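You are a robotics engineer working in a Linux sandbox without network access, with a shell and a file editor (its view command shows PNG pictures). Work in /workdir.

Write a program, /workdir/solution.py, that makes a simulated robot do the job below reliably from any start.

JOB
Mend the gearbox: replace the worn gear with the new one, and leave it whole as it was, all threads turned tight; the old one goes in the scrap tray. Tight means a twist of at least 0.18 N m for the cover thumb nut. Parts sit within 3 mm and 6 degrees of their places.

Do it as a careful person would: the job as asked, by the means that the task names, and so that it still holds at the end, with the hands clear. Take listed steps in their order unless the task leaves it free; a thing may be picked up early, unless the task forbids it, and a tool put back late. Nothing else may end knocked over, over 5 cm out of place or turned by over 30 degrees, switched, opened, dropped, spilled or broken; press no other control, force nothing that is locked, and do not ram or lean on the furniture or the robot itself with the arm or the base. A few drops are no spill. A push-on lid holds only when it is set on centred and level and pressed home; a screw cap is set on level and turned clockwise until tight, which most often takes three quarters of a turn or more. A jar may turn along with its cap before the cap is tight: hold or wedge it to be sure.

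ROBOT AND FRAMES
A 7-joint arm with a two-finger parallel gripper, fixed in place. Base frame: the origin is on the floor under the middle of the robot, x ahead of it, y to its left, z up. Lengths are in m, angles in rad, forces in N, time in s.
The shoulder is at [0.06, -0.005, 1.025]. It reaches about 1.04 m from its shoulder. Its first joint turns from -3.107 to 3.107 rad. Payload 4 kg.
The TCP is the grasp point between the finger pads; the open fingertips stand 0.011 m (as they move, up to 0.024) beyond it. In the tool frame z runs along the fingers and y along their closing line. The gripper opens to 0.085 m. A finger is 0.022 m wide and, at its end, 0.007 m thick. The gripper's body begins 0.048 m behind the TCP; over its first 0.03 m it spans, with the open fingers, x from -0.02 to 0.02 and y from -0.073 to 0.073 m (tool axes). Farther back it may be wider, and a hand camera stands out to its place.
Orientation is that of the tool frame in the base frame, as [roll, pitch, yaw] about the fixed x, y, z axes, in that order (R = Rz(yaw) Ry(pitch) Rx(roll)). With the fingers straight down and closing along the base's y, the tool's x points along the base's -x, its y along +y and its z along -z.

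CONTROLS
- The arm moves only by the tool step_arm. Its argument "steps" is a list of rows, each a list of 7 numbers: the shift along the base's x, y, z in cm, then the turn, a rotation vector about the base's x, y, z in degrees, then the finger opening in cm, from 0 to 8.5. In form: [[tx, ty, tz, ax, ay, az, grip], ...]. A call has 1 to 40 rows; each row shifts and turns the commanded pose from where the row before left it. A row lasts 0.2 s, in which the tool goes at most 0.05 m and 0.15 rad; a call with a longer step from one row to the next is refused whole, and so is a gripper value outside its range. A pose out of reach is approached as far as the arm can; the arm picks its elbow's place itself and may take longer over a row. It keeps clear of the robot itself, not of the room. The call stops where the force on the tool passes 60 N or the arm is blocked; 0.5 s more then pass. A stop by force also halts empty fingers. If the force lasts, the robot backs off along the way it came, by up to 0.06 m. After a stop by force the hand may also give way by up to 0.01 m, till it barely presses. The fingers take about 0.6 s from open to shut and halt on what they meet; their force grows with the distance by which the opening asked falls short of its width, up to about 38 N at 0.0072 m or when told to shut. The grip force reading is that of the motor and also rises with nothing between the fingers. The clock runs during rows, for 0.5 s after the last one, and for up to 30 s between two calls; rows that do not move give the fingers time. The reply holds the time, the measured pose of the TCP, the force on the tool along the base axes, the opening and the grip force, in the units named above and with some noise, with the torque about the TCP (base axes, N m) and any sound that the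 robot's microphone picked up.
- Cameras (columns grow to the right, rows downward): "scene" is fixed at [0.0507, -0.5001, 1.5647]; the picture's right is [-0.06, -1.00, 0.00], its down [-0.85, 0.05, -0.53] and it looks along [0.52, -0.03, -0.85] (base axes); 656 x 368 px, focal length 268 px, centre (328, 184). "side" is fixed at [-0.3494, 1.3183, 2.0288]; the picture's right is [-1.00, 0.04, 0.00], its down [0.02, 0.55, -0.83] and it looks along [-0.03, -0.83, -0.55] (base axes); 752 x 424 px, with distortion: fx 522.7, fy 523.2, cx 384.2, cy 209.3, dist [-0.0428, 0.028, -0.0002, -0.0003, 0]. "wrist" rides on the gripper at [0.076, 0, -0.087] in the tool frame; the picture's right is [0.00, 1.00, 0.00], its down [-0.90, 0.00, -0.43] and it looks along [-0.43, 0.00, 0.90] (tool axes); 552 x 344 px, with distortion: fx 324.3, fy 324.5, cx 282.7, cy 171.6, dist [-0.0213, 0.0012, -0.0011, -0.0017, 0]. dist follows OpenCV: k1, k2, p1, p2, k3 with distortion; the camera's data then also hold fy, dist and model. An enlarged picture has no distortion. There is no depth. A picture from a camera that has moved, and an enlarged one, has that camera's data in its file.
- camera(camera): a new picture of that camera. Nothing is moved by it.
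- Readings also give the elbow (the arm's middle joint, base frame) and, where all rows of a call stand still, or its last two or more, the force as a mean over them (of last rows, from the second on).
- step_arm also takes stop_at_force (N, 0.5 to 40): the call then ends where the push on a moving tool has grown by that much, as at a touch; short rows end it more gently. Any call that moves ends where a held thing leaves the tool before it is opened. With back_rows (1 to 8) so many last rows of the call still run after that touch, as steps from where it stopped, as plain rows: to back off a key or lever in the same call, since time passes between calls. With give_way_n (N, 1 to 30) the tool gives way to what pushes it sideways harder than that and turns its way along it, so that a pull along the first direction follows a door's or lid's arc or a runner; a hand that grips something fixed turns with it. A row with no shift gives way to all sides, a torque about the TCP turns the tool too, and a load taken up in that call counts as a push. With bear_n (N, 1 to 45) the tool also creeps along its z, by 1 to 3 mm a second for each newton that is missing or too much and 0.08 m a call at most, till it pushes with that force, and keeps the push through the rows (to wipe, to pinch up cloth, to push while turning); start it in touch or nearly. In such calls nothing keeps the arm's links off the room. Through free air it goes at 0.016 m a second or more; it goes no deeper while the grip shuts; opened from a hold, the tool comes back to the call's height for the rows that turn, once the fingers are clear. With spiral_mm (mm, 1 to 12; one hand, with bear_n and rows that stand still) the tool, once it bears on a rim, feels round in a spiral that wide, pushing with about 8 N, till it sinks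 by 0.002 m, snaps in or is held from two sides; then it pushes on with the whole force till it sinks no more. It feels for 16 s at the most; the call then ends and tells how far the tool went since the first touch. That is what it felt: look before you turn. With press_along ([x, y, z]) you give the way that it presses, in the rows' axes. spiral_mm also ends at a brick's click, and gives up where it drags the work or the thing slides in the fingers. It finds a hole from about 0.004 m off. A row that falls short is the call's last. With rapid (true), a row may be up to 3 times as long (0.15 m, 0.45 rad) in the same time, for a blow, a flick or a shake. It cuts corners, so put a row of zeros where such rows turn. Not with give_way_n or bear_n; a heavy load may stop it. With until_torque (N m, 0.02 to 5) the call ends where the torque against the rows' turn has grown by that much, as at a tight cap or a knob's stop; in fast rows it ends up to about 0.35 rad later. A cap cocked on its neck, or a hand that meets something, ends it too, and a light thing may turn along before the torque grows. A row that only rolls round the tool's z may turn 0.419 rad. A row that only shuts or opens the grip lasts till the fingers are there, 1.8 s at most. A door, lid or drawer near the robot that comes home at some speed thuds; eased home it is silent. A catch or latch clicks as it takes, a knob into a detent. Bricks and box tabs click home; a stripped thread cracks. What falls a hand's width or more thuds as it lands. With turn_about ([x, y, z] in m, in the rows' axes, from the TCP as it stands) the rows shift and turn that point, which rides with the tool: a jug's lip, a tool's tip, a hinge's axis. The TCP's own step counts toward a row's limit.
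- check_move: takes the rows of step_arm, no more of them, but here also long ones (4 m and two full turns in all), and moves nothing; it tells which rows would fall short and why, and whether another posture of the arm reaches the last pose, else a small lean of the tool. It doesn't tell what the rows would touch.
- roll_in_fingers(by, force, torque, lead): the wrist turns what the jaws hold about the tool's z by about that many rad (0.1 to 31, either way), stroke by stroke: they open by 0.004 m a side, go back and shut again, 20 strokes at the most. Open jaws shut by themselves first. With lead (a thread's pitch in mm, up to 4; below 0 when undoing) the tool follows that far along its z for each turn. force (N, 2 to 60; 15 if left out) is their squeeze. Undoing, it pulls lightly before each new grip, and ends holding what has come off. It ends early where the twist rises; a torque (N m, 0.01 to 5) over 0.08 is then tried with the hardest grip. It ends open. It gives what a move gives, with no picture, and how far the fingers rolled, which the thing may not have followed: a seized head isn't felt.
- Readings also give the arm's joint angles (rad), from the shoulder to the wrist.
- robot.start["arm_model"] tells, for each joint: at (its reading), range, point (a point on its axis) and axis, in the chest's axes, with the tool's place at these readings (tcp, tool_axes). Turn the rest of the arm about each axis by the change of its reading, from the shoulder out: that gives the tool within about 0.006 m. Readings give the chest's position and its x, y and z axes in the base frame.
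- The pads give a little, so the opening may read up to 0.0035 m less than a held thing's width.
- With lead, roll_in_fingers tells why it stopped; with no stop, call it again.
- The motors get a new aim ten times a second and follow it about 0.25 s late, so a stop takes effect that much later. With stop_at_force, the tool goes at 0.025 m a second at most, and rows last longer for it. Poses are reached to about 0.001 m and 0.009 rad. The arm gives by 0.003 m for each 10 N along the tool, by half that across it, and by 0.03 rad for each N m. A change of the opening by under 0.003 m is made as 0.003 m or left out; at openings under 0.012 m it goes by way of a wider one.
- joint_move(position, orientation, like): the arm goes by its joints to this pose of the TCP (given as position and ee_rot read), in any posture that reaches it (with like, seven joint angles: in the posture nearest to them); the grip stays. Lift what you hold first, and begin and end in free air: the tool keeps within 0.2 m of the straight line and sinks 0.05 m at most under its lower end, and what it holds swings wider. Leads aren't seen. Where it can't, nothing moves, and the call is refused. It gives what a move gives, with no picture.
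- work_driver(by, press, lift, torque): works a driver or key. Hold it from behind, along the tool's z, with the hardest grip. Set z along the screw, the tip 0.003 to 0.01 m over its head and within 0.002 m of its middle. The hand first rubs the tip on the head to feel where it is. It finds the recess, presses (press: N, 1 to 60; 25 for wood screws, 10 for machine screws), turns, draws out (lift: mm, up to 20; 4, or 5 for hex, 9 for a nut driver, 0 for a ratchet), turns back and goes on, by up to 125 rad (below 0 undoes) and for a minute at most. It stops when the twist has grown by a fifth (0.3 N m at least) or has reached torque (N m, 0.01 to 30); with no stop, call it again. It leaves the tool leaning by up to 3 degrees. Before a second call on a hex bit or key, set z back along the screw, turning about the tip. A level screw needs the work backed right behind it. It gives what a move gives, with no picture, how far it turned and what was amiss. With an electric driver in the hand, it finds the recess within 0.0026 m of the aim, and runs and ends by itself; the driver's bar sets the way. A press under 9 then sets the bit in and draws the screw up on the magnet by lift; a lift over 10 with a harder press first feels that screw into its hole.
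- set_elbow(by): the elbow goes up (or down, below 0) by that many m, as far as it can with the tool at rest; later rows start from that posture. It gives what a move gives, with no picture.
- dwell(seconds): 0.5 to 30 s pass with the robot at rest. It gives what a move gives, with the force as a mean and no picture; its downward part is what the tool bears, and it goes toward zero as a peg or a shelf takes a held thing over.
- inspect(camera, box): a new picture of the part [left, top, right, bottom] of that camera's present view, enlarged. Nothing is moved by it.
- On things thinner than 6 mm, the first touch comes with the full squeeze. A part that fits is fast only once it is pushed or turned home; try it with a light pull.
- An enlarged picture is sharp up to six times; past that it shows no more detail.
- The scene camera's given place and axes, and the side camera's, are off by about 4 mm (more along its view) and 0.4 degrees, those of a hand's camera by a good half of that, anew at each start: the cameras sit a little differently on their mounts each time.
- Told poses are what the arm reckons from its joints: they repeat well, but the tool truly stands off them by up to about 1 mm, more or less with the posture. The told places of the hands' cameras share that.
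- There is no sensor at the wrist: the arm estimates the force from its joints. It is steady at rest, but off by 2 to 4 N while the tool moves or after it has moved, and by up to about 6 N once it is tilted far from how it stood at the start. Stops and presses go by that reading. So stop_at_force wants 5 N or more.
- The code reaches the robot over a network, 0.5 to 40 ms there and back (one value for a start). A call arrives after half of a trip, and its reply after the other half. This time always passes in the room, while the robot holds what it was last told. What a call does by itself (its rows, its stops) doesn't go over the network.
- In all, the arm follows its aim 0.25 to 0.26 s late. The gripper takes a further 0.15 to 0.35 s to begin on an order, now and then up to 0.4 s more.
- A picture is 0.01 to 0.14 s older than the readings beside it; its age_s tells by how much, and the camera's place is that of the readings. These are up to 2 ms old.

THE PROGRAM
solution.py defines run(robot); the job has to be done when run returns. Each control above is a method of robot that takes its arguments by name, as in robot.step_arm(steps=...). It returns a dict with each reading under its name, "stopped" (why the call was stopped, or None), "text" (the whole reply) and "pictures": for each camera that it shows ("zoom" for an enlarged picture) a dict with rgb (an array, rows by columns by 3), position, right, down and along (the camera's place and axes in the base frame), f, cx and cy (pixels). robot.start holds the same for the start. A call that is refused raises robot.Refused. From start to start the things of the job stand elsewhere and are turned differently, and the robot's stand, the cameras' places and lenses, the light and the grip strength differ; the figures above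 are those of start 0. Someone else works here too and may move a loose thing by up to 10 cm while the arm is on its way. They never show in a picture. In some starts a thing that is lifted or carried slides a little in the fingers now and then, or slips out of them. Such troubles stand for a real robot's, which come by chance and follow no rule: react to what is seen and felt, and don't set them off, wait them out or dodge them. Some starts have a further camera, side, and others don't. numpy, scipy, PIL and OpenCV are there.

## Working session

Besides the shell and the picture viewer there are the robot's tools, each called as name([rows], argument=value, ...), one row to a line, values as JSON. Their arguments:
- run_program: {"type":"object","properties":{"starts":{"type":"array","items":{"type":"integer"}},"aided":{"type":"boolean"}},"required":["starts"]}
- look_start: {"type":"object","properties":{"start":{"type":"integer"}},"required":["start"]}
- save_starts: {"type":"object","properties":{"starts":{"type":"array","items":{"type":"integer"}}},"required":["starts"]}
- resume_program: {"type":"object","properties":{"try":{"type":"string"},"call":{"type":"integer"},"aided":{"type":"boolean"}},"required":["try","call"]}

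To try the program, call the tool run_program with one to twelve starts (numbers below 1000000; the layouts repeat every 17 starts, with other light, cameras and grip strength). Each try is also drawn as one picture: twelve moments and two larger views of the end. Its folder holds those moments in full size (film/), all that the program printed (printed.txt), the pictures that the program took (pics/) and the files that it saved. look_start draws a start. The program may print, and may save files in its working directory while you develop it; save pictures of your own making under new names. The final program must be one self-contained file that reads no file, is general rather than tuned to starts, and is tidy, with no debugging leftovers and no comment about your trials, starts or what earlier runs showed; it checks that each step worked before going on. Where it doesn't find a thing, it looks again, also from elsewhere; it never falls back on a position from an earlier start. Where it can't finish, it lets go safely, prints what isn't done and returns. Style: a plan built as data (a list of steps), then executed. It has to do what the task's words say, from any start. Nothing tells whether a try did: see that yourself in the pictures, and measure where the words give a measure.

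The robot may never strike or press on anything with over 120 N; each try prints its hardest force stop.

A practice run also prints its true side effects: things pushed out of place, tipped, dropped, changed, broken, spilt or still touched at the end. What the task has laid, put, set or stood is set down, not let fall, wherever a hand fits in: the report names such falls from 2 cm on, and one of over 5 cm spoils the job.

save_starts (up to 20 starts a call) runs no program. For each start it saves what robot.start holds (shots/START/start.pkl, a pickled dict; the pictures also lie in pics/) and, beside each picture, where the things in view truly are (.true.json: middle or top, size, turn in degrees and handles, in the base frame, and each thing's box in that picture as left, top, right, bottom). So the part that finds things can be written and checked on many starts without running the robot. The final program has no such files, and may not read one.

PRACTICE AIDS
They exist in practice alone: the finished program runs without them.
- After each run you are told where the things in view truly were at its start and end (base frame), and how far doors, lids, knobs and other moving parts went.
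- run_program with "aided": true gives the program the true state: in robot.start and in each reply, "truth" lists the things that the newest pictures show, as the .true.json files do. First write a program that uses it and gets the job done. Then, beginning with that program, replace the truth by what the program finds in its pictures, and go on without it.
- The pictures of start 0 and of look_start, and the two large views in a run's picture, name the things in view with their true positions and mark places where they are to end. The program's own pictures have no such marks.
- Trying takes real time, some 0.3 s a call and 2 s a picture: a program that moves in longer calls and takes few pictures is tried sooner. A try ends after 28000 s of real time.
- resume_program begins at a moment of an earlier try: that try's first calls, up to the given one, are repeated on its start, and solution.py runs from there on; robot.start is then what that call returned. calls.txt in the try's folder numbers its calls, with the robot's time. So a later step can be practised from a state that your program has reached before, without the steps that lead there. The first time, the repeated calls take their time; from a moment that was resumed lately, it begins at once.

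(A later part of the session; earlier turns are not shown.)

```bash
cd /workdir; cat src/a_head.py src/b_solids.py src/c_things.py
```

```text
"""Mend the churn gearbox: strip it, swap the worn gear for the new one and build it up again.

Every part is found by fitting its shape to the edges in the hand camera's pictures.
Lengths are in mm and angles in degrees, except where the robot is called.
"""
import math
from contextlib import suppress
from dataclasses import dataclass, replace
from functools import cached_property, lru_cache
from operator import itemgetter

import cv2
import numpy as np
from scipy.spatial import ConvexHull
from scipy.spatial.transform import Rotation


class Trouble(Exception):
    """A step did not work out."""


first, second = itemgetter(0), itemgetter(1)


# ---------------------------------------------------------------- poses (4 x 4 matrices)

UP = np.array([0.0, 0.0, 1.0])
inv = np.linalg.inv


def pose(at=(0, 0, 0), turn=(0, 0, 0)):
    """A pose from a position and a rotation vector."""
    T = np.eye(4)
    T[:3, :3] = cv2.Rodrigues(np.radians(np.array(turn, float)))[0]
    T[:3, 3] = at
    return T


def shift(x=0.0, y=0.0, z=0.0):
    return pose((x, y, z))


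def spin(angle):
    return pose(turn=(0, 0, angle))


def upright(at, yaw):
    return pose(at, (0, 0, yaw))


def apply(T, points):
    return np.asarray(points, float) @ T[:3, :3].T + T[:3, 3]


def about(point, turn):
    """The motion that turns space about a point."""
    return pose(point, turn) @ pose(-np.asarray(point, float))


def turn_of(T):
    return Rotation.from_matrix(T[:3, :3]).as_rotvec(degrees=True)


def bearing(vector):
    return math.degrees(math.atan2(vector[1], vector[0]))


def heading(angle):
    return np.array([math.cos(math.radians(angle)), math.sin(math.radians(angle)), 0.0])


def yaw_of(T):
    return bearing(T[:3, 0])


def tilt_of(T):
    return math.degrees(math.acos(np.clip(T[2, 2], -1, 1)))


def wrap(angle, period=360.0):
    return (angle + period / 2) % period - period / 2


def norm(vector):
    return float(np.linalg.norm(vector))


def grid(*axes):
    """Every combination of the given values, one per row."""
    return np.stack(np.meshgrid(*axes, indexing='ij'), -1).reshape(-1, len(axes))


# ---------------------------------------------------------------- shapes (lists of solids)

class Solid:
    """A convex piece of a thing. Its outline and its rims (closed lines) show as edges."""

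    def __init__(self, corners, rims=(), outline=True, clear=False):
        hull = ConvexHull(corners)
        self.corners = hull.points[hull.vertices]
        self.planes = np.unique(hull.equations.round(4), axis=0)
        self.middle = self.corners.mean(0)
        self.radius = np.linalg.norm(self.corners - self.middle, axis=1).max()
        self.rims = [np.asarray(rim, float) for rim in rims]
        self.outline, self.clear = outline, clear

    @cached_property
    def skin(self):
        """Points spread over the surface."""
        step = 2.5 if self.radius < 60 else 5.0
        points = grid(*(np.linspace(low, high, math.ceil((high - low) / step) + 1)
                        for low, high in zip(self.corners.min(0), self.corners.max(0))))
        heights = points @ self.planes[:, :3].T + self.planes[:, 3]
        height, face = heights.max(1), self.planes[heights.argmax(1), :3]
        return (points - height[:, None] * face)[np.abs(height) <= step / 2]

    def hides(self, points, eye, margin):
        """Which points the solid, grown by the margin, hides from the eye."""
        rays = eye - points
        hidden = (np.linalg.norm(np.cross(rays, self.middle - points), axis=1)
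                  < (self.radius + 2) * np.linalg.norm(rays, axis=1))
        outside = points[hidden] @ self.planes[:, :3].T + self.planes[:, 3] - margin
        closing = rays[hidden] @ self.planes[:, :3].T
        with np.errstate(divide='ignore', invalid='ignore'):
            crossing = -outside / closing
        enter = np.where(closing < 0, crossing, 0).max(1)
        leave = np.where(closing >= 0, crossing, 1).min(1)
        hidden[hidden] = np.maximum(enter, 0) < np.minimum(leave, 1)
        return hidden


def ring(radius, z, at=(0, 0)):
    angle = np.linspace(0, 2 * np.pi, 96 if radius > 40 else 32, endpoint=False)
    return np.c_[at[0] + radius * np.cos(angle), at[1] + radius * np.sin(angle), np.full_like(angle, z)]


def square(half, z):
    return [(-half, -half, z), (half, -half, z), (half, half, z), (-half, half, z)]


def lathe(profile, rims=(), at=(0, 0), **options):
    """A round solid from (radius, height) pairs."""
    return Solid(np.vstack([ring(r, z, at) for r, z in profile]), [ring(r, z, at) for r, z in rims], **options)


def rod(radius, foot, top, at):
    return lathe([(radius, foot), (radius, top - 1), (radius - 1, top)], at=at)


def block(low, high, rounding=0.0, rims=(), **options):
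    """A box with rounded edges."""
    corners = grid(*zip(np.add(low, rounding), np.subtract(high, rounding)))
    if rounding:
        ball = grid(*[(-1.0, 0.0, 1.0)] * 3)
        ball = ball[ball.any(1)]
        corners = (corners[:, None] + rounding * ball / np.linalg.norm(ball, axis=1, keepdims=True)).reshape(-1, 3)
    return Solid(corners, rims, **options)


def wheel(teeth, foot, top, phase=0.0):
    """A toothed wheel of module 2.5."""
    flank = [(2.25, 0.09), (0.05, 0.21), (-3.15, 0.25)]
    tooth = [(r, -share) for r, share in flank[::-1]] + flank
    rim = np.array([(1.25 * teeth + r) * heading(phase + (k + share) * 360 / teeth)
                    for k in range(teeth) for r, share in tooth])
    return Solid(np.vstack([rim + foot * UP, rim + top * UP]), [rim + foot * UP, rim + top * UP], outline=False)


def corners_of(shape):
    return np.vstack([solid.corners for solid in shape])


# ---------------------------------------------------------------- the things of the job

@dataclass(frozen=True)
class Hold:
    """Where the fingers can take a part: across its z axis anywhere round, or else along its y axis."""
    centre: tuple
    width: float
    round: bool = True


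@dataclass(eq=False)
class Thing:
    """A thing with its shape (z up, standing on z = 0) and what is known of its whereabouts."""
    name: str
    shape: list
    colour: tuple
    period: float = 0.0            # the turn about z after which it looks the same; 0 if it is round
    holds: tuple = ()              # the first is the usual one, the others help to stand it up
    rests: tuple = ()              # the turns in which it may lie once it has fallen over
    seat: tuple = (0, 0, 0)        # its place in the churn's frame
    mouth: float = 0.0             # the height over its seat at which the close fit begins
    tip: float = 0.0               # the height over its seat at which it is clear of its pin
    slop: float = 1.5              # how far it can lean on its pin
    bite: float = 0.0              # the last of its way down, which takes turning or pressing
    thread: float = None           # for a nut, how far it is screwed on
    pose: np.ndarray = None

    @cached_property
    def corners(self):
        return corners_of(self.shape)

    @cached_property
    def skin(self):
        return np.vstack([solid.skin for solid in self.shape])

    @cached_property
    def middle(self):
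        return (self.corners.min(0) + self.corners.max(0)) / 2

    @cached_property
    def radius(self):
        return np.linalg.norm(self.corners - self.middle, axis=1).max()

    def turns(self, rest):
        """The turns in which it may be found in a rest."""
        yaws = np.arange(0, 360, min(15, 400 / self.radius))
        phases = np.arange(3) * self.period / 3 if self.period < 90 and rest != ON_SIDE else np.zeros(1)
        if rest in (UPRIGHT, ON_HEAD):
            yaws = yaws[yaws < self.period] if self.period >= 90 else [0]
        return [spin(yaw) @ pose(turn=rest) @ spin(phase) for yaw in yaws for phase in np.unique(phases)]

    def resting(self, turn, spot):
        """Its pose when it is so turned and rests with its middle over the spot."""
        turned = apply(turn, self.corners)
        return pose(np.subtract(spot, [*apply(turn, self.middle)[:2], turned[:, 2].min()])) @ turn


GEAR_PIN, GREEN_PIN, PINION_PIN = (0, 0), (50.2, 0), (30, 34.85)
STUDS = (-62.2, -11.9), (34, -54)
LID_HEIGHT, LID_RADIUS, COVER_HEIGHT = 111, 90, 153
TRAY_FLOOR = 4
THREAD, PITCH = 1760, 1.0                   # how far a nut turns from loose to tight; its advance per turn
UPRIGHT, ON_SIDE, ON_HEAD = (0, 0, 0), (0, 90, 0), (0, 180, 0)
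SAGGING = pose(turn=(0, -3, 0))             # how the crank hangs on the pinion


def make_things():
    """The things of the job by their short names."""
    churn = [lathe([(LID_RADIUS, LID_HEIGHT - 4), (LID_RADIUS, LID_HEIGHT - 0.3)]),
             lathe([(86, 0), (86, LID_HEIGHT - 4)], outline=False), rod(4.7, LID_HEIGHT, 148, (-5.5, 50.1))]
    for at in STUDS:
        churn += [rod(6.1, LID_HEIGHT, 148, at), rod(3, 148, 158.2, at)]
    for at in GEAR_PIN, GREEN_PIN, PINION_PIN:
        churn += [lathe([(6.1, LID_HEIGHT), (6.1, 114)], at=at), rod(2.9, 114, 139, at)]

    tray = [block((-62, -62, 0), (62, 62, TRAY_FLOOR), outline=False)]
    tray += [Solid(apply(spin(side), grid((62, 65), (-61, 61), (0, 16)))) for side in (0, 90, 180, 270)]

    gear = Thing('new gear', [wheel(28, 0, 8), lathe([(10.05, 8), (10.05, 24)], [(10.05, 24), (3.7, 24)])],
                 (235, 225, 205), 360 / 28, (Hold((0, 0, 17), 20), Hold((0, 0, 4), 73)),
                 (ON_SIDE, (0, 150, 0), ON_HEAD), (*GEAR_PIN, 114), 25, 25)
    nut = Thing('left thumb nut', [lathe([(7.6, 0), (7.6, 4.8)], [(7.6, 0), (3.8, 0)]),
                                   lathe([(13.35, 4.8), (13.35, 15.9)], [(13.35, 4.8), (13.35, 15.9), (3.9, 15.9)])],
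                (150, 100, 20), 0, (Hold((0, 0, 12.5), 26), Hold((0, 0, 8), 26)), (ON_SIDE, ON_HEAD),
                (*STUDS[0], COVER_HEIGHT), 5, 5, bite=5, thread=THREAD)
    holes = [ring(4.3, 5, STUDS[0]), ring(4.3, 5, STUDS[1]), ring(9.2, 5, PINION_PIN)]
    return {
        'churn': Thing('churn', churn, (105, 150, 185), 360),
        'spares tray': Thing('spares tray', tray, (40, 55, 110), 90),
        'scrap tray': Thing('scrap tray', tray, (40, 40, 40), 90),
        'new gear': gear,
        'worn gear': replace(gear, name='worn gear', colour=(200, 170, 85)),
        'green gear': Thing(
            'green gear',
            [wheel(12, 0, 9, 15), wheel(20, 9, 17, 13.2), lathe([(9.05, 17), (9.05, 31)], [(9.05, 31), (3.7, 31)])],
            (45, 115, 60), 18, (Hold((0, 0, 25.5), 18), Hold((0, 0, 13), 53)),
            (ON_SIDE, (0, 142, 0), ON_HEAD), (*GREEN_PIN, 114), 25, 25),
        'pinion': Thing(
            'pinion',
            [lathe([(8, 0), (8, 9)]), wheel(12, 9, 17, 15), lathe([(8, 17), (8, 50.6), (7, 51.6)], [(8, 50.6)]),
             block((-3.95, -3.95, 51.6), (3.95, 3.95, 69.3), 0.6, [square(3.7, 69.3)])],
            (150, 90, 20), 90, (Hold((0, 0, 41), 16),), ((0, 102, 0),), (*PINION_PIN, 114), 25, 25),
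        'cover': Thing(
            'cover',
            [block((-73.7, -63.7, 0), (79.4, 55.5, 5), rims=holes, clear=True),
             block((-34.2, -20.2, 5), (8.2, -6, 23.1), 2.7)],
            (105, 155, 200), 360, (Hold((-5, -13.1, 14.5), 14, False),), (), (0, 0, 148), 10, 36),
        'left nut': nut,
        'front nut': replace(nut, name='front thumb nut', seat=(*STUDS[1], COVER_HEIGHT)),
        'collar': Thing(
            'collar', [lathe([(15.05, 0), (15.05, 11.9)], [(15.05, 0), (15.05, 11.9), (8.7, 11.9)])],
            (235, 130, 35), 0, (Hold((0, 0, 8), 30),), (ON_SIDE,), (*PINION_PIN, COVER_HEIGHT), 12.5, 30),
        'crank': Thing(
            'crank',
            [block((-10.8, -10.8, 0), (10.8, 10.8, 11.2), 2, [square(4.5, 11.2)]),
             block((-76, -6.8, 1.6), (-10.8, 6.8, 9.5), 1.5),
             lathe([(5, 9.5), (11.1, 17.3), (11.1, 36.4), (5.6, 44.3)], at=(-65.8, 0))],
            (150, 30, 30), 360, (Hold((0, 0, 7.5), 22, False), Hold((-65.8, 0, 28), 22)),
            ((90, 0, 0), (-90, 0, 0)), (*PINION_PIN, 165.6), 18, 18, 6),
        'cap': Thing(
            'cap', [lathe([(10.4, 0), (10.45, 14.3), (8.5, 16.4)], [(8.5, 16.4), (6.5, 0)])],
            (35, 35, 40), 0, (Hold((0, 0, 9), 21),), (ON_SIDE, ON_HEAD), (*PINION_PIN, 176.5), 7, 24, 3, bite=2),
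    }


# ---------------------------------------------------------------- the hand, in the tool frame

def fingertip(opening):
    """How far the fingertips stand beyond the TCP."""
    return math.sqrt(57.15 ** 2 - (opening / 2 - 5.8) ** 2) - 33.1


@lru_cache(None)
def hand_boxes(opening):
    """The low and high corners of the pads, fingers and knuckles, then of the body, wrist and camera."""
    half, tip = opening / 2, fingertip(opening)
    finger = np.array([[(-11, half, tip - 38), (11, half + 7.5, tip)],
                       [(-9, half + 7, tip - 38), (9, half + 14, tip - 10)],
                       [(-19, half + 6, tip - 72), (19, half + 32, tip - 34)]])
    return np.vstack([finger, np.sort(finger * (1, -1, 1), axis=1),
                      [[(-20, -58 - 0.36 * half, -78), (20, 58 + 0.36 * half, -48)],
                       [(-47, -47, -350), (47, 47, -78)], [(0, -48, -140), (118, 48, -70)]]])


@lru_cache(None)
def fingers(opening):
    return [block(low, high) for low, high in hand_boxes(opening)[:6]]


def pad_faces(opening):
    """The grey sides of the finger pads, which the hand camera always has in view."""
    face = np.array([(11.5, 1.57, -3.55), (11.5, 6.7, -3.55), (11.5, 6.7, -37.5), (11.5, 1.57, -37.5)])
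    face += (0, opening / 2, fingertip(opening))
    return [Solid(np.vstack([side, side * (-1, 1, 1)]), [side], outline=False) for side in (face, face * (1, -1, 1))]
```

```bash
cd /workdir; cat src/d_vision.py src/e_arm.py
```

```text
# ---------------------------------------------------------------- fitting shapes to pictures

EDGE_CONTRAST = 0.04
DIRECTIONS = 8


def tone_of(rgb):
    return np.log(np.asarray(rgb, np.float32) + 25)


def hue_of(tone):
    """Red and blue against green, which shade and shine change but little."""
    return tone[..., ::2] - tone[..., 1:2]


def edge_strength(slope):
    return slope ** 2 / (slope ** 2 + EDGE_CONTRAST ** 2)


def camera_of(picture):
    T = pose(1000 * np.asarray(picture['position']))
    T[:3, :3] = Rotation.from_matrix(np.transpose([picture['right'], picture['down'], picture['along']])).as_matrix()
    return T


class View:
    """A picture without distortion, with its camera's pose and the (shape, pose) bodies of the hand in it."""

    def __init__(self, picture, camera, hand=()):
        self.camera, self.hand, self.f = camera, hand, float(picture['f'])
        self.centre = np.array([picture['cx'], picture['cy']], float) - 0.5
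        self.size = np.array(picture['rgb'].shape[1::-1])
        self.tone = cv2.GaussianBlur(tone_of(picture['rgb']), (0, 0), 0.9)
        self.ridge_maps = {}

    def pixels(self, points):
        """Where points of the camera's own frame show."""
        return self.centre + self.f * points[..., :2] / np.maximum(points[..., 2:], 1.0)

    def project(self, points):
        return self.pixels(apply(inv(self.camera), points))

    def rays(self, pixels):
        return np.c_[(pixels - self.centre) / self.f, np.ones(len(pixels))] @ self.camera[:3, :3].T

    def normals(self, points, directions):
        along = self.project(points + 0.1 * directions) - self.project(points)
        return along[:, ::-1] * (1, -1) / (np.linalg.norm(along, axis=1, keepdims=True) + 1e-9)

    def scale(self, point):
        """Pixels per mm at a point."""
        return self.f / max(norm(point - self.camera[:3, 3]), 50)

    def shows(self, pixels, border=3):
        return ((pixels >= border) & (pixels < self.size - 1 - border)).all(-1)

    def tones(self, pixels):
        pixels = np.asarray(pixels, np.float32)
        return cv2.remap(self.tone, pixels[..., 0], pixels[..., 1], cv2.INTER_LINEAR, borderMode=cv2.BORDER_REPLICATE)

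    def hidden(self, points, bodies, margin=0.8):
        """Which points lie behind the hand or behind one of the (shape, pose) bodies."""
        hidden = np.zeros(len(points), bool)
        for shape, place in [*self.hand, *bodies]:
            back = inv(place)
            local, eye = apply(back, points), apply(back, self.camera[:3, 3])
            for solid in shape:
                if not solid.clear:
                    hidden |= solid.hides(local, eye, margin)
        return hidden

    def ridges(self, tolerance):
        """For each direction of the normal, a map of how strong an edge lies within so many pixels."""
        if tolerance not in self.ridge_maps:
            dx, dy = (cv2.Sobel(self.tone, cv2.CV_32F, *order, scale=1 / 8) for order in ((1, 0), (0, 1)))
            xx, xy, yy = (dx * dx).sum(2), (dx * dy).sum(2), (dy * dy).sum(2)
            slope, angle = np.sqrt(xx + yy), 0.5 * np.arctan2(2 * xy, xx - yy)
            v, u = np.indices(slope.shape, np.float32)
            beside = [cv2.remap(slope, u + side * np.cos(angle), v + side * np.sin(angle), cv2.INTER_LINEAR)
                      for side in (-1, 1)]
            strength = edge_strength(slope) * (slope >= np.maximum(*beside))
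            disc = cv2.getStructuringElement(cv2.MORPH_ELLIPSE, (2 * tolerance + 1,) * 2)
            maps = np.array([cv2.GaussianBlur(cv2.dilate(strength * np.cos(angle - k * np.pi / DIRECTIONS) ** 8, disc),
                                              (0, 0), 0.6 * tolerance) for k in range(DIRECTIONS)])
            maps -= 0.4 * np.roll(maps, DIRECTIONS // 2, 0)
            maps[:, [0, -1]] = maps[:, :, [0, -1]] = 0
            self.ridge_maps[tolerance] = maps
        return self.ridge_maps[tolerance]


def trace(line, step):
    """Evenly spaced points along a closed line, with its direction at each."""
    sides = np.roll(line, -1, 0) - line
    lengths = np.linalg.norm(sides, axis=1)
    ends = np.cumsum(lengths)
    along = np.arange(step / 2, ends[-1], step)
    k = np.searchsorted(ends, along)
    directions = sides[k] / lengths[k, None]
    return line[k] + directions * (along - ends[k] + lengths[k])[:, None], directions


def edges(view, shape, place, others=(), spacing=4.0, hand=True):
    """The points on a shape's edges that a view should show, with the edges' directions, in the shape's frame."""
    seen = inv(view.camera) @ place
    lines = [rim for solid in shape for rim in solid.rims]
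    for solid in shape:
        if solid.outline:
            flat = view.pixels(apply(seen, solid.corners)).astype(np.float32)
            lines.append(solid.corners[cv2.convexHull(flat, returnPoints=False)[:, 0]])
    step = spacing / view.scale(apply(place, shape[0].middle))
    points, directions = (np.vstack(column) for column in zip(*(trace(line, step) for line in lines)))
    keep, eye = view.shows(view.pixels(apply(seen, points))), inv(seen)[:3, 3]
    for solid in shape:
        if not solid.clear:
            keep[keep] = ~solid.hides(points[keep], eye, -0.1)
    if hand:
        keep[keep] = ~view.hidden(apply(place, points[keep]), others)
    return points[keep], directions[keep]


def support(view, points, directions, shifts, step):
    """How well the picture bears out edge points when they are moved by each of the shifts, which lie a step apart."""
    if not len(points):
        return np.zeros(len(shifts))
    maps = view.ridges(max(1, round(0.45 * step * view.scale(points.mean(0)))))
    normals = view.normals(points, directions)
    layer = np.round(np.arctan2(normals[:, 1], normals[:, 0]) * DIRECTIONS / np.pi).astype(int) % DIRECTIONS
    moved = apply(inv(view.camera), points) + (shifts @ view.camera[:3, :3])[:, None]
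    pixels = np.clip(view.pixels(moved) + 0.5, 0, view.size - 1).astype(int)
    return maps[layer, pixels[..., 1], pixels[..., 0]].mean(1)


def nearest_edges(view, pixels, normals, reach):
    """For each pixel the distance along its normal to the likeliest edge, and that edge's strength (0 to 1)."""
    offsets = np.arange(-math.ceil(2 * reach) - 2, math.ceil(2 * reach) + 2.1, 0.5)
    line = pixels[:, None] + offsets[:, None] * normals[:, None]
    aside = 1.2 * (normals[:, ::-1] * (1, -1))[:, None]
    tones = sum(view.tones(line + side * aside) for side in (-1, 0, 1)) / 3
    slope = np.linalg.norm(tones[:, 2:] - tones[:, :-2], axis=2)
    before, here, after = slope[:, :-2], slope[:, 1:-1], slope[:, 2:]
    offsets = offsets[2:-2] + 0.25 * np.clip((after - before) / (2 * here - before - after + 1e-9), -1, 1)
    strength = edge_strength(here) * ((here >= before) & (here > after))
    best = (strength * np.exp(-0.5 * (offsets / reach) ** 2)).argmax(1)
    rows = np.arange(len(pixels))
    return offsets[rows, best], strength[rows, best]


def refine(sightings, start, spread, reaches=(4, 3, 2, 1.5, 1.5, 1.5)):
    """Adjust the numbers x, from a start, until the shapes lie on the edges.

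    sightings(x) lists (view, shape, pose, bodies in the way); spread tells how far from zero each number
    is expected. Gives x and the match: the share of the shapes' edges that the pictures bear out.
    """
    x, spread = np.array(start, float), np.array(spread, float)
    match, samples = 0.0, []

    def pixels(x):
        return [view.project(apply(place, points)) for (view, _, place, _), (points, _) in zip(sightings(x), samples)]

    for turn, reach in enumerate(reaches):
        if turn % 3 == 0:
            samples = [edges(*sighting) for sighting in sightings(x)]
        if sum(len(points) for points, _ in samples) < 12:
            return x, 0.0
        now, found = pixels(x), []
        for (view, _, place, _), (points, directions), seen in zip(sightings(x), samples, now):
            if len(points):
                normals = view.normals(apply(place, points), directions @ place[:3, :3].T)
                found.append((normals, *nearest_edges(view, seen, normals, reach)))
        normals, gap, strength = (np.concatenate(column) for column in zip(*found))
        slopes = np.stack([((np.vstack(pixels(x + 0.01 * unit)) - np.vstack(now)) * normals).sum(1) / 0.01
                           for unit in np.eye(len(x))], 1)
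        change = np.zeros(len(x))
        for _ in range(4):
            weight = 0.2 * strength / (1 + ((gap - slopes @ change) / (0.6 * reach)) ** 2) ** 2
            change = np.linalg.solve(slopes.T @ (slopes * weight[:, None]) + np.diag(spread ** -2),
                                     slopes.T @ (weight * gap) - x / spread ** 2)
        x = x + change
        match = float(np.mean(strength * np.exp(-0.5 * ((gap - slopes @ change) / 1.2) ** 2)))
    return x, match


def fit(views, bodies, frame, scope, spread, others=(), step=1.0):
    """The small motion after which (shape, pose) bodies best fit the views, and the match.

    Scope (how far to search) and spread (how far off to expect them) each hold three shifts and three
    turns along the axes of the frame.
    """
    def motion(x):
        return frame @ pose(x[:3], x[3:]) @ inv(frame)

    def sightings(x):
        moved = [(shape, motion(x) @ place) for shape, place in bodies]
        return [(view, *body, [*others, *moved[:k], *moved[k + 1:]]) for view in views for k, body in enumerate(moved)]

    local = np.vstack([apply(inv(frame) @ place, corners_of(shape)) for shape, place in bodies])
    levers = [np.linalg.norm(np.delete(local, axis, 1), axis=1).max() for axis in range(3)]
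    steps = np.array([step] * 3 + [math.degrees(1.3 * step / lever) for lever in levers])
    axes = [size * np.arange(-round(far / size), round(far / size) + 1) for far, size in zip(scope, steps)]
    shifts, turns = grid(*axes[:3]), grid(*axes[3:])
    scores = np.zeros((len(turns), len(shifts)))
    for view, shape, place, in_the_way in sightings(np.zeros(6)):
        points, along = edges(view, shape, place, in_the_way)
        some = slice(None, None, 1 + len(points) // 120)
        for row, turn in zip(scores, turns):
            turned = motion([0, 0, 0, *turn]) @ place
            row += len(points) * support(view, apply(turned, points[some]), along[some] @ turned[:3, :3].T,
                                         shifts @ frame[:3, :3].T, step)
    trials = np.c_[np.tile(shifts, (len(turns), 1)), np.repeat(turns, len(shifts), 0)]
    scores, top, results = scores.ravel(), abs(scores.max()), []
    while len(results) < 3 and (not results or scores.max() > 0.85 * top):
        start = trials[scores.argmax()]
        scores[(np.abs(trials - start) < 1.5 * steps).all(1)] = -np.inf
        results.append(refine(sightings, start, spread))
    x, match = max(results, key=second)
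    return motion(x), match


def sweep(view, thing, turns, spot, scope, step):
    """The likeliest pose of a thing that rests, in one of the turns, within scope of a spot."""
    across = step * np.arange(-round(scope / step), round(scope / step) + 1)
    shifts, found = grid(across, across, [0.0]), []
    spacing = max(3.0, 0.1 * thing.radius * view.scale(spot))
    for turn in turns:
        place = thing.resting(turn, spot)
        points, along = edges(view, thing.shape, place, spacing=spacing, hand=False)
        scores = support(view, apply(place, points), along @ place[:3, :3].T, shifts, step)
        found.append((scores.max(), pose(shifts[scores.argmax()]) @ place))
    return max(found, key=first)[1]


def colour_match(tones, colour):
    """How near (0 to 1) tones come to a colour."""
    own = tone_of(colour)
    return np.exp(-0.5 * ((np.linalg.norm(hue_of(tones) - hue_of(own), axis=-1) / 0.3) ** 2
                          + ((tones - own).mean(-1) / 0.8) ** 2))


def likeness(view, thing, place):
    """How near (0 to 1) the colour that shows at a pose comes to the thing's own."""
    points = apply(place, [0.6 * corner + 0.4 * solid.middle for solid in thing.shape
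                           for corner in solid.corners[::1 + len(solid.corners) // 24]])
    pixels = view.project(points)[view.shows(view.project(points))]
    return float(np.percentile(colour_match(view.tones(pixels[None]), thing.colour), 65)) if len(pixels) else 0.0


def promise(view, thing, known, size):
    """For each pixel, how likely it is to show a thing of that size: by its colour and by unexplained edges all round."""
    unexplained = np.ones(view.size[::-1], np.float32)
    for body in known:
        for pixel in view.project(apply(body[1], edges(view, *body, [b for b in known if b is not body], 3)[0])):
            cv2.circle(unexplained, pixel.round().astype(int).tolist(), 2, 0, -1)
    for shape, place in view.hand:
        for solid in shape:
            outline = cv2.convexHull(view.project(apply(place, solid.corners)).astype(np.int32))
            cv2.fillConvexPoly(unexplained, outline, 0)
            cv2.polylines(unexplained, [outline], True, 0, 9)
    busy = np.array([cv2.GaussianBlur(ridge.clip(0) * unexplained, (0, 0), 0.3 * size) for ridge in view.ridges(1)])
    all_round = np.minimum(busy, np.roll(busy, DIRECTIONS // 2, 0)).mean(0)
    colour = cv2.GaussianBlur(colour_match(view.tone, thing.colour) * unexplained, (0, 0), 0.15 * size)
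    return np.sqrt(all_round) * (0.15 + colour)


def blue_discs(view):
    """Where the churn's blue lid may lie: for each large blue patch, the middle of a level disc of the lid's size."""
    hue = hue_of(view.tone)
    found = []
    for blueness in 0.3, 0.15, 0.0:
        mask = ((hue[..., 1] - hue[..., 0] > blueness) & (hue[..., 0] < blueness / -4)).astype(np.uint8)
        mask = cv2.morphologyEx(mask, cv2.MORPH_CLOSE, np.ones((5, 5), np.uint8))
        patches = cv2.findContours(mask, cv2.RETR_EXTERNAL, cv2.CHAIN_APPROX_SIMPLE)[0]
        for patch in sorted(patches, key=cv2.contourArea)[-4:]:
            rays = view.rays(patch[:, 0].astype(float))
            if cv2.contourArea(patch) > 300 and rays[:, 2].max() < -0.2:
                (x, y), radius = cv2.minEnclosingCircle((1000 * rays[:, :2] / -rays[:, 2:]).astype(np.float32))
                found.append(view.camera[:3, 3] + np.array([x, y, -1000]) * LID_RADIUS / radius)
    return found


# ---------------------------------------------------------------- the arm

FLIP = np.diag([-1.0, 1.0, -1.0, 1.0])      # between the tool's frame and an upright one
UPPER_ARM, FOREARM, HAND = 420.8, 314.3, 309.5
REACH = 722                                 # of the wrist, with the elbow still bent
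TWIST = 135                                 # how far the last joint is turned from its middle
PIVOT = 18                                  # from the TCP to what the fingers hold
GIVE = 0.3                                  # mm that the arm gives for each N along the tool
ROW_TIME, ROW_TURN, ROW_ROLL = 0.2, 7.6, 22.6


def lean_of(tool):
    """The rotation vector by which a tool leans from straight down."""
    axis = np.cross(UP, -tool[:3, 2])
    return axis / max(norm(axis), 1e-9) * tilt_of(tool @ FLIP)


def angle_between(a, b):
    return np.degrees(np.arctan2(np.linalg.norm(np.cross(a, b), axis=-1), (a * b).sum(-1)))


class Arm:
    """Gathers rows with to(), circle() and jaws(), and sends them with go()."""

    def __init__(self, robot):
        self.robot, self.rows, self.grip = robot, [], 85.0
        joints = 1000 * np.array(robot.start['arm_model']['point'])
        self.shoulder = 1000 * np.array(robot.start['chest position']) + (*joints[0, :2], joints[1, 2])
        self.note(robot.start)
        self.halt()

    def note(self, reply):
        self.tool = pose(1000 * np.array(reply['position']))
        self.tool[:3, :3] = Rotation.from_euler('xyz', reply['ee_rot']).as_matrix()
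        self.opening, self.force = 1000 * reply['opening'], np.array(reply['contact_force'])
        self.last_joint, self.told = math.degrees(reply['joint angles'][-1]), reply['text']

    def halt(self):
        """Let further rows start from where the tool is."""
        self.rows, self.aim = [], self.tool
        self.twist = self.last_joint + wrap(self.posture(self.tool)[0] - self.last_joint)

    def posture(self, tools):
        """For tool poses: the twist of the last joint, the wrist's bend and its distance from the shoulder."""
        along = tools[..., :3, 2]
        wrist = tools[..., :3, 3] - HAND * along - self.shoulder
        span, level = np.linalg.norm(wrist, axis=-1), np.linalg.norm(wrist[..., :2], axis=-1)
        rise = (np.arctan2(wrist[..., 2], level)
                - np.arccos(np.clip((FOREARM ** 2 + span ** 2 - UPPER_ARM ** 2) / (2 * FOREARM * span), -1, 1)))
        forearm = wrist * (1, 1, 0) * (np.cos(rise) / level)[..., None] + np.sin(rise)[..., None] * UP
        hinge = np.cross(along, forearm)
        twist = np.arctan2(-(hinge * tools[..., :3, 0]).sum(-1), (hinge * tools[..., :3, 1]).sum(-1))
        return np.degrees(twist), angle_between(forearm, along), span

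    def shortfall(self, tools):
        """By how many degrees tool poses would have to lean towards the shoulder to be in reach."""
        inward = self.shoulder - tools[..., :3, 3] - PIVOT * tools[..., :3, 2]
        far, length = np.linalg.norm(inward, axis=-1), HAND + PIVOT
        allowed = np.degrees(np.arccos(np.clip((far ** 2 + length ** 2 - REACH ** 2) / (2 * far * length), -1, 1)))
        return np.maximum(angle_between(-tools[..., :3, 2], inward) - allowed, 0)

    def within_reach(self, tool):
        pivot = apply(tool, PIVOT * UP)
        axis = np.cross(self.shoulder - pivot, tool[:3, 2])
        return about(pivot, axis / norm(axis) * self.shortfall(tool)) @ tool

    def facing(self, point, twist=0.0, lean=0.0):
        """The tool at a point with its camera on the far side, then twisted, and leant to point outward."""
        return upright(point, bearing(point - self.shoulder) + 180) @ pose(turn=(0, lean, 0)) @ spin(twist) @ FLIP

    def add_row(self, tool):
        move, turn = np.round(tool[:3, 3] - self.aim[:3, 3], 1), np.round(turn_of(tool @ inv(self.aim)), 1)
        self.aim = pose(move) @ about(self.aim[:3, 3], turn) @ self.aim
        self.twist += wrap(self.posture(self.aim)[0] - self.twist)
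        self.rows.append([*(move / 10).tolist(), *turn.tolist(), round(self.grip / 10, 2)])

    def to(self, target, speed=200.0):
        """Add a straight way to a pose. The hand turns the way round that its last joint allows."""
        ends = self.aim, target
        points, leans = [T[:3, 3] for T in ends], [lean_of(T) for T in ends]
        yaws = [yaw_of(pose(turn=-lean) @ T @ FLIP) for T, lean in zip(ends, leans)]
        needed = (self.posture(target)[0] - self.twist
                  + wrap(bearing(points[1] - self.shoulder) - bearing(points[0] - self.shoulder)))
        swing = needed + wrap(yaws[1] - yaws[0] - needed)
        count = math.ceil(max(norm(points[1] - points[0]) / (ROW_TIME * speed),
                              math.hypot(swing, norm(leans[1] - leans[0])) / ROW_TURN, 1))
        for share in np.arange(1, count + 1) / count:
            self.add_row(self.within_reach(
                pose(points[0] + share * (points[1] - points[0]), leans[0] + share * (leans[1] - leans[0]))
                @ spin(yaws[0] + share * swing) @ FLIP))
        return self

    def rise(self, height, speed=200.0):
        return self.to(shift(z=height) @ self.aim, speed)

    def circle(self, point, angle, rise=0.0):
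        """Add a turn about the upright line through a point, counter-clockwise from above."""
        start = self.aim
        rolls_only = norm((point - start[:3, 3])[:2]) < 0.2 and norm(lean_of(start)) < 0.2
        count = max(1, math.ceil(abs(angle) / (ROW_ROLL if rolls_only else ROW_TURN)))
        for share in np.arange(1, count + 1) / count:
            self.add_row(shift(z=share * rise) @ about(point, share * angle * UP) @ start)
        return self

    def jaws(self, opening):
        self.grip = min(float(opening), 85.0)
        return self.wait(1)

    def wait(self, rows):
        self.rows += [[0.0] * 6 + [round(self.grip / 10, 2)]] * rows
        return self

    def go(self, **options):
        """Send the rows. True if a stop that the options ask for ended them."""
        rows, self.rows = self.rows, []
        for start in range(0, len(rows), 40):
            try:
                reply = self.robot.step_arm(steps=rows[start:start + 40], **options)
            except self.robot.Refused as refusal:
                self.halt()
                raise Trouble(f'the robot refused a move ({refusal})')
            self.note(reply)
            if reply['stopped']:
                self.halt()
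                if not options or 'left the tool' in reply['stopped']:
                    raise Trouble(reply['stopped'])
                return True
        if 'bear_n' in options:
            self.aim = self.tool @ shift(z=-GIVE * float(self.force @ self.tool[:3, 2]))
        return False

    def arrive(self):
        """Send the rows, which lead through free air, and see that the tool gets to their end."""
        target = self.aim
        for _ in range(3):
            self.go()
            off = inv(target) @ self.tool
            if norm(off[:3, 3]) < 2 and norm(turn_of(off)) < 1.5:
                return
            self.halt()
            self.to(target, 100)
        self.halt()
        raise Trouble('the arm fell short')

    def lower(self, target, near):
        """Come straight down to a pose, slowly from near mm over it, until the hand touches or is a little beyond.

        Gives the height over the pose at which it ended.
        """
        def height():
            return self.tool[2, 3] - target[2, 3]

        if height() > near + 2 and self.to(shift(z=near) @ target, 25).go(stop_at_force=10):
            return height()
        self.halt()
        self.to(shift(z=height() - 2) @ target, 10).to(shift(z=-4) @ target, 10).go(stop_at_force=5)
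        return height()
```

```bash
cd /workdir; cat src/f_world.py
```

```text
# ---------------------------------------------------------------- what stands where

FOUND = 0.45                                # the match from which a thing counts as seen
CELL, EXTENT = 5.0, 560.0                   # of the map of the table


class World:
    """The things' poses and the bare parts of the table, as the cameras show them."""

    def __init__(self, robot, arm):
        self.robot, self.arm = robot, arm
        self.things = make_things()
        self.churn, self.pinion, self.crank = (self.things[name] for name in ('churn', 'pinion', 'crank'))
        self.held, self.in_hand = None, None
        self.lenses = robot.start['pictures']
        self.mount = inv(arm.tool) @ camera_of(self.lenses['wrist'])
        self.mount_error = np.eye(4)
        self.crank_turn = 0.0
        self.map_middle, self.top, self.bare, self.blocked = None, None, None, None
        self.churn.pose = np.eye(4)
        for part in self.things.values():
            if part.holds and part.name != 'new gear':
                part.pose = self.home(part)

    # -- bookkeeping

    @property
    def table(self):
        return self.churn.pose[2, 3]

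    def standing(self, *but):
        return [thing for thing in self.things.values()
                if thing.pose is not None and thing is not self.held and thing not in but]

    def bodies(self, *but):
        """The (shape, pose) of every known thing but these."""
        bodies = [(thing.shape, thing.pose) for thing in self.standing(*but)]
        if self.held and self.held not in but:
            bodies.append((self.held.shape, self.arm.tool @ self.in_hand))
        return bodies

    def home(self, part):
        return self.churn.pose @ upright(part.seat, self.crank_turn if part in (self.pinion, self.crank) else 0)

    def seat_of(self, part):
        """A part's home, but in line with the pinion if it goes on that."""
        seat = self.home(part)
        if part.seat[:2] == PINION_PIN and part is not self.pinion:
            seat[:2, 3] = apply(self.pinion.pose, (part.seat[2] + part.mouth - self.pinion.seat[2]) * UP)[:2]
        if part is self.crank:
            seat = seat @ spin(wrap(yaw_of(self.pinion.pose) - yaw_of(seat), 90))
        return seat

    def over_churn(self, point, margin=10.0):
        point = apply(inv(self.churn.pose), point)
        return norm(point[:2]) < LID_RADIUS + margin and point[2] > LID_HEIGHT

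    def on_churn(self, thing):
        return thing is self.churn or self.over_churn(apply(thing.pose, thing.middle))

    def in_tray(self, point):
        trays = [tray for tray in self.standing(self.churn) if not tray.holds]
        return any(abs(apply(inv(tray.pose), point)[:2]).max() < 62 for tray in trays)

    def on_pin(self, part):
        off = inv(self.home(part)) @ part.pose
        return norm(off[:2, 3]) < 4.5 and -5 < off[2, 3] < part.tip + 2 and tilt_of(off) < 6 + part.slop

    def seated(self, part):
        return part.pose is not None and self.on_pin(part) and part.pose[2, 3] - self.home(part)[2, 3] < 3

    def landmarks(self):
        """The churn and those parts on it that cannot shift."""
        fixed = [self.things[name] for name in ('cover', 'left nut', 'front nut')]
        return [self.churn] + [part for part in fixed if part is not self.held and self.seated(part)]

    def move_churn(self, motion):
        for thing in [thing for thing in self.standing() if self.on_churn(thing)]:
            thing.pose = motion @ thing.pose

    # -- pictures

    def look(self, points=None, camera='wrist'):
        """A view from where the hand is, enlarged on the points if any are given."""
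        whole = View(self.lenses[camera], self.arm.tool @ self.mount @ self.mount_error)
        size, corner = whole.size, np.zeros(2)
        if points is not None:
            pixels = np.clip(whole.project(points), 0, whole.size)
            size = whole.size * np.clip(((np.ptp(pixels, axis=0) + 16) * 1.15 / whole.size).max(), 0.17, 1)
            corner = np.clip((pixels.min(0) + pixels.max(0) - size) / 2, 0, whole.size - size)
        reply = self.robot.inspect(camera=camera, box=[int(edge) for edge in (*corner, *(corner + size))])
        picture = reply['pictures']['zoom']
        if camera != 'wrist':
            return View(picture, camera_of(picture))
        hand = [(fingers(round(self.arm.opening)), self.arm.tool)]
        return View(picture, camera_of(picture) @ self.mount_error, hand)

    def look_at(self, thing, place, margin=5.0):
        corners = apply(place, thing.corners)
        return self.look(np.vstack([corners + margin * heading(angle) for angle in (0, 120, 240)]))

    # -- following known things

    def fit_churn(self, views, scope=3.0):
        """Follow the churn where it has slid a little. True if it was seen."""
        marks = self.landmarks()
        motion, match = fit(views, [(thing.shape, thing.pose) for thing in marks], self.churn.pose,
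                            (scope, scope, 0, 0, 0, 0), (scope, scope, 0.1, 0.01, 0.01, 0.5), self.bodies(*marks), 1.5)
        if match > FOUND:
            self.move_churn(motion)
        return match > FOUND

    def fit_thing(self, views, thing, guess, scope=5.0, rise=0.0, turn=12.0, tilt=0.5):
        """The pose near a guess in which a thing fits the views, and the match."""
        if abs(guess[2, 2]) > 0.95:
            turn = min(turn, (30 if thing is self.pinion else thing.period) / 2)
        frame = pose(apply(guess, thing.holds[0].centre if thing.holds else thing.middle))
        motion, match = fit(views, [(thing.shape, guess)], frame, (scope, scope, rise, 0, 0, turn),
                            (scope, scope, max(rise, 0.5), tilt, tilt, max(turn, 0.01)), self.bodies(thing),
                            max(1.0, scope / 6, thing.radius / 50))
        return motion @ guess, match

    def see(self, thing, scope=5.0):
        """Look closely at a thing where it should be, and note its pose. True if it is there."""
        views = [self.look_at(thing, thing.pose, scope)]
        place, match = self.fit_thing(views, thing, thing.pose, scope)
        if thing.holds and match < 0.8:
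            loose, better = self.fit_thing(views, thing, thing.pose, min(scope, 4), rise=9, turn=24, tilt=5)
            if better > match + 0.05:
                place, match = levelled(thing, loose), better
        if match > FOUND:
            thing.pose = place
        return match > FOUND

    def see_held(self):
        """Note how the held part sits in the fingers, which it may have slid in. True if it was seen."""
        part, tool = self.held, self.arm.tool
        views = [self.look_at(part, tool @ self.in_hand)]
        body, frame = [(part.shape, tool @ self.in_hand)], tool @ shift(z=fingertip(self.arm.opening) - 6)
        roll = 2 if part.period else 0.01
        motion, match = fit(views, body, frame, (1, 0, 0, 0, 0, 0), (0.7, 0.3, 0.3, 0.3, 0.7, roll))
        loose, better = fit(views, body, frame, (5, 0, 6, 0, 12, 0), (4, 0.3, 4, 0.5, 8, roll))
        if max(match, better) < FOUND + 0.1:
            loose, better = fit(views, body, frame, (9, 0, 9, 0, 50, 0), (8, 0.3, 8, 0.5, 40, roll), step=1.5)
        if better > match + 0.04:
            motion, match = loose, better
        if match > FOUND:
            self.in_hand = inv(tool) @ motion @ tool @ self.in_hand
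        return match > FOUND

    def see_pinion(self):
        """Note how the pinion leans and is turned on its pin."""
        guess = upright(self.home(self.pinion)[:3, 3], yaw_of(self.pinion.pose))
        motion, match = fit([self.look_at(self.pinion, guess)], [(self.pinion.shape, guess)], guess,
                            (0, 0, 0, 2.4, 2.4, 15), (0.4, 0.4, 0.5, 2, 2, 15), self.bodies(self.pinion), 0.7)
        if match > FOUND - 0.1:
            self.pinion.pose = motion @ guess

    # -- finding things

    def find_lid(self, view):
        """Where in a view the churn stands, or None."""
        lid, found = self.churn.shape[:1], []
        for middle in blue_discs(view):
            guess = pose(middle - LID_HEIGHT * UP)
            motion, match = fit([view], [(lid, guess)], pose(middle), (12, 12, 12, 0, 0, 0),
                                (30, 30, 30, 0.01, 0.01, 0.01), step=4)
            if 300 < norm(middle - self.arm.shoulder) < 1000 and len(edges(view, lid, motion @ guess)[0]) > 20:
                found.append((match, (motion @ guess)[:3, 3]))
        match, foot = max(found, key=first, default=(0, None))
        return foot if match > 0.62 else None

    def find_churn(self, view):
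        """Find the churn, with all that is on it, anywhere in a view. True if it was seen."""
        foot = self.find_lid(view)
        if foot is None:
            return False
        if self.bare is not None:
            foot[2] = self.table
        self.move_churn(pose(foot - self.churn.pose[:3, 3]))
        marks, results = self.landmarks(), []
        rise = 3 if self.bare is None else 0.1
        for turn in range(0, 360, 20):
            turned = about(foot, turn * UP)
            motion, match = fit([view], [(thing.shape, turned @ thing.pose) for thing in marks], pose(foot),
                                (2, 2, 0, 0, 0, 10), (3, 3, rise, 0.01, 0.01, 20), step=2)
            results.append((match, motion @ turned))
        self.move_churn(max(results, key=first)[1])
        return self.fit_churn([view])

    def calibrate(self, views, pads):
        """Find how the camera truly sits on the hand, from views of the churn all round and one of the finger pads."""
        faces, tool, marks = pad_faces(self.arm.opening), self.arm.tool, self.landmarks()
        pads.hand = ()
        told = [(view, view.camera) for view in (pads, *views)]

        def mounted(x):
            for view, camera in told:
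                view.camera = camera @ pose(x[:3], x[3:6])

        def slid(x):
            return self.churn.pose @ upright(x[6:9], x[9]) @ inv(self.churn.pose)

        def sightings(x):
            mounted(x)
            return [(pads, faces, tool, ())] + [(view, thing.shape, slid(x) @ thing.pose, self.bodies(thing))
                                                for view in views for thing in marks]

        motion, _ = fit([pads], [(faces, tool)], tool, (6, 6, 6, 0, 0, 0), (3, 3, 3, 0.01, 0.01, 0.01))
        start = np.r_[(inv(pads.camera) @ inv(motion) @ pads.camera)[:3, 3], np.zeros(7)]
        mounted(start)
        self.move_churn(fit(views, [(thing.shape, thing.pose) for thing in marks], self.churn.pose,
                            (7, 7, 7, 0, 0, 0), (7, 7, 7, 0.01, 0.01, 2), self.bodies(*marks), 1.5)[0])
        x, match = refine(sightings, start, (3, 3, 3, 0.25, 0.25, 0.25, 3, 3, 3, 1))
        if match < FOUND:
            raise Trouble('the gearbox does not look as it should')
        mounted(x)
        self.mount_error = self.mount_error @ pose(x[:3], x[3:6])
        self.move_churn(slid(x))

    def find_crank(self, views):
        """Note which way the crank points."""
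        guesses = [self.churn.pose @ upright(self.crank.seat, turn) @ SAGGING for turn in range(0, 360, 20)]
        place, match = max((self.fit_thing(views, self.crank, guess, scope=2, turn=10, tilt=3) for guess in guesses),
                           key=second)
        if match < FOUND:
            raise Trouble('the crank is not to be seen')
        self.crank_turn = yaw_of(inv(self.churn.pose) @ place)
        self.crank.pose, self.pinion.pose = place, self.home(self.pinion)

    def floors(self, view, pixel, thing):
        """The spots, on the table or on the churn, over which a pixel may show a thing."""
        eye, ray = view.camera[:3, 3], view.rays(np.array([pixel], float))[0]
        covered = self.things['cover'] in self.landmarks()
        for height in 1, LID_HEIGHT, 122, COVER_HEIGHT if covered else 134:
            spot = eye + ray * (self.table + height + thing.middle[2] - eye[2]) / min(ray[2], -0.05)
            if height > 1:
                possible = thing.holds and self.over_churn(spot, 0)
            else:
                behind = view.hidden(spot[None], [(self.churn.shape[:2], self.churn.pose)])[0]
                possible = not behind and self.top[self.cell_of(spot)]
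            if possible:
                yield spot - thing.middle[2] * UP

    def suspects(self, view, thing):
        """Spots where a view shows something that may be the thing, likeliest first."""
        size = 2 * thing.radius * view.f / (view.camera[2, 3] - self.table)
        scores, spots = promise(view, thing, self.bodies(thing), size), []
        for _ in range(40):
            pixel = cv2.minMaxLoc(scores)[3]
            cv2.circle(scores, pixel, round(0.6 * size), 0, -1)
            spots += self.floors(view, pixel, thing)
        return spots[:10 if thing.holds else 3]

    def search(self, view, thing):
        """Search a view for a thing, and look closely at what may be it. True if it was found."""
        step, spots = max(2.0, thing.radius / 18), self.suspects(view, thing)
        others = [other for other in self.standing(thing, self.churn) if bool(other.holds) == bool(thing.holds)]
        for rests in [UPRIGHT], thing.rests:
            turns, found = [turn for rest in rests for turn in thing.turns(rest)], []
            guesses = [sweep(view, thing, turns, spot, 0.6 * thing.radius, step) for spot in spots if turns]
            if thing.holds and UPRIGHT in rests:
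                guesses += [shift(z=height) @ self.home(thing) for height in (0, thing.mouth)]
            for guess in guesses:
                if all(norm(apply(other.pose, other.middle) - apply(guess, thing.middle))
                       > 0.5 * min(other.radius, thing.radius, 20) for other in others):
                    place, match = self.fit_thing([view], thing, guess, scope=step, turn=4, tilt=2)
                    found.append((match * (0.6 + 0.4 * likeness(view, thing, place)), place))
            for score, place in sorted(found, key=first, reverse=True)[:2]:
                if score > 0.3 and self.identify(thing, place):
                    return True
        return False

    def identify(self, thing, place):
        """Look closely at what lies near a pose. True if it is the thing, whose pose is then noted."""
        view, found = self.look_at(thing, place, 10), []
        spot = np.r_[apply(place, thing.middle)[:2], apply(place, thing.corners)[:, 2].min()]
        rise = 4 * self.over_churn(spot + 5 * UP)
        if not rise:
            spot[2] = self.table + TRAY_FLOOR * self.in_tray(spot) * bool(thing.holds)
        for guess in place, *(sweep(view, thing, thing.turns(rest), spot, 7, 1.4) for rest in (UPRIGHT, *thing.rests)):
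            place, match = self.fit_thing([view], thing, guess, scope=2, rise=rise, turn=6, tilt=4)
            match -= 0.02 * max(abs(apply(place, thing.corners)[:, 2].min() - spot[2]) - 4 - 2 * rise, 0)
            found.append(((match - 0.3) * len(edges(view, thing.shape, place)[0]) ** 0.5, match, place))
        _, match, place = max(found, key=first)
        twins = [likeness(view, other, place) for other in self.things.values() if other.shape is thing.shape]
        if match < FOUND + 0.05 or likeness(view, thing, place) < max(0.15, *twins):
            return False
        thing.pose = levelled(thing, place)
        return True

    # -- the map of the table

    def cell_of(self, point):
        return tuple(np.round((point - self.map_middle + EXTENT)[:2].clip(0, 2 * EXTENT) / CELL).astype(int).tolist())

    def avoid(self, point, radius):
        """Take the table around a point for no longer bare."""
        cv2.circle(self.bare, self.cell_of(point)[::-1], round(radius / CELL), 0, -1)

    def map_table(self, views):
        """Note where around the churn the table is bare, and where behind it something else may stand."""
        across = np.arange(-EXTENT, EXTENT + 1, CELL)
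        offsets = grid(across, across, [0.0])
        cells, square_shape = offsets + self.churn.pose[:3, 3], (len(across), len(across))
        hues, clear, covered = [], [], np.zeros(len(cells), bool)
        for view in views:
            pixels = view.project(cells)
            shown = view.shows(pixels)
            shown[shown] = ~view.hidden(cells[shown], (), 2)
            behind = shown.copy()
            behind[shown] = view.hidden(cells[shown], self.bodies(), 2)
            covered |= behind
            clear.append(shown & ~behind)
            hues.append(hue_of(view.tones(pixels.reshape(*square_shape, 2))).reshape(-1, 2))
        hues, clear = np.array(hues), np.array(clear)
        wood = np.median(hues[clear & (np.linalg.norm(offsets, axis=1) < 170)], axis=0)
        wooden = (hues @ wood > 0.45 * wood @ wood) & (np.linalg.norm(hues - wood, axis=2) < 0.4)
        bare = ((clear & wooden).any(0) | (covered & ~clear.any(0))).reshape(square_shape).astype(np.uint8)
        self.bare = cv2.morphologyEx(cv2.morphologyEx(bare, cv2.MORPH_OPEN, None), cv2.MORPH_CLOSE, None, iterations=2)
        self.map_middle = self.churn.pose[:3, 3]
        far = offsets @ heading(bearing(self.map_middle - self.arm.shoulder)) > LID_RADIUS + 20
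        self.blocked = far.reshape(square_shape) & (self.bare == 0)
        self.top = cv2.fillConvexPoly(np.zeros_like(bare), cv2.convexHull(cv2.findNonZero(self.bare)), 1) & ~self.blocked


def levelled(thing, place):
    """A pose, stood upright if it nearly is."""
    if tilt_of(place) > 4:
        return place
    return about(apply(place, thing.middle), -lean_of(place @ FLIP)) @ place
```

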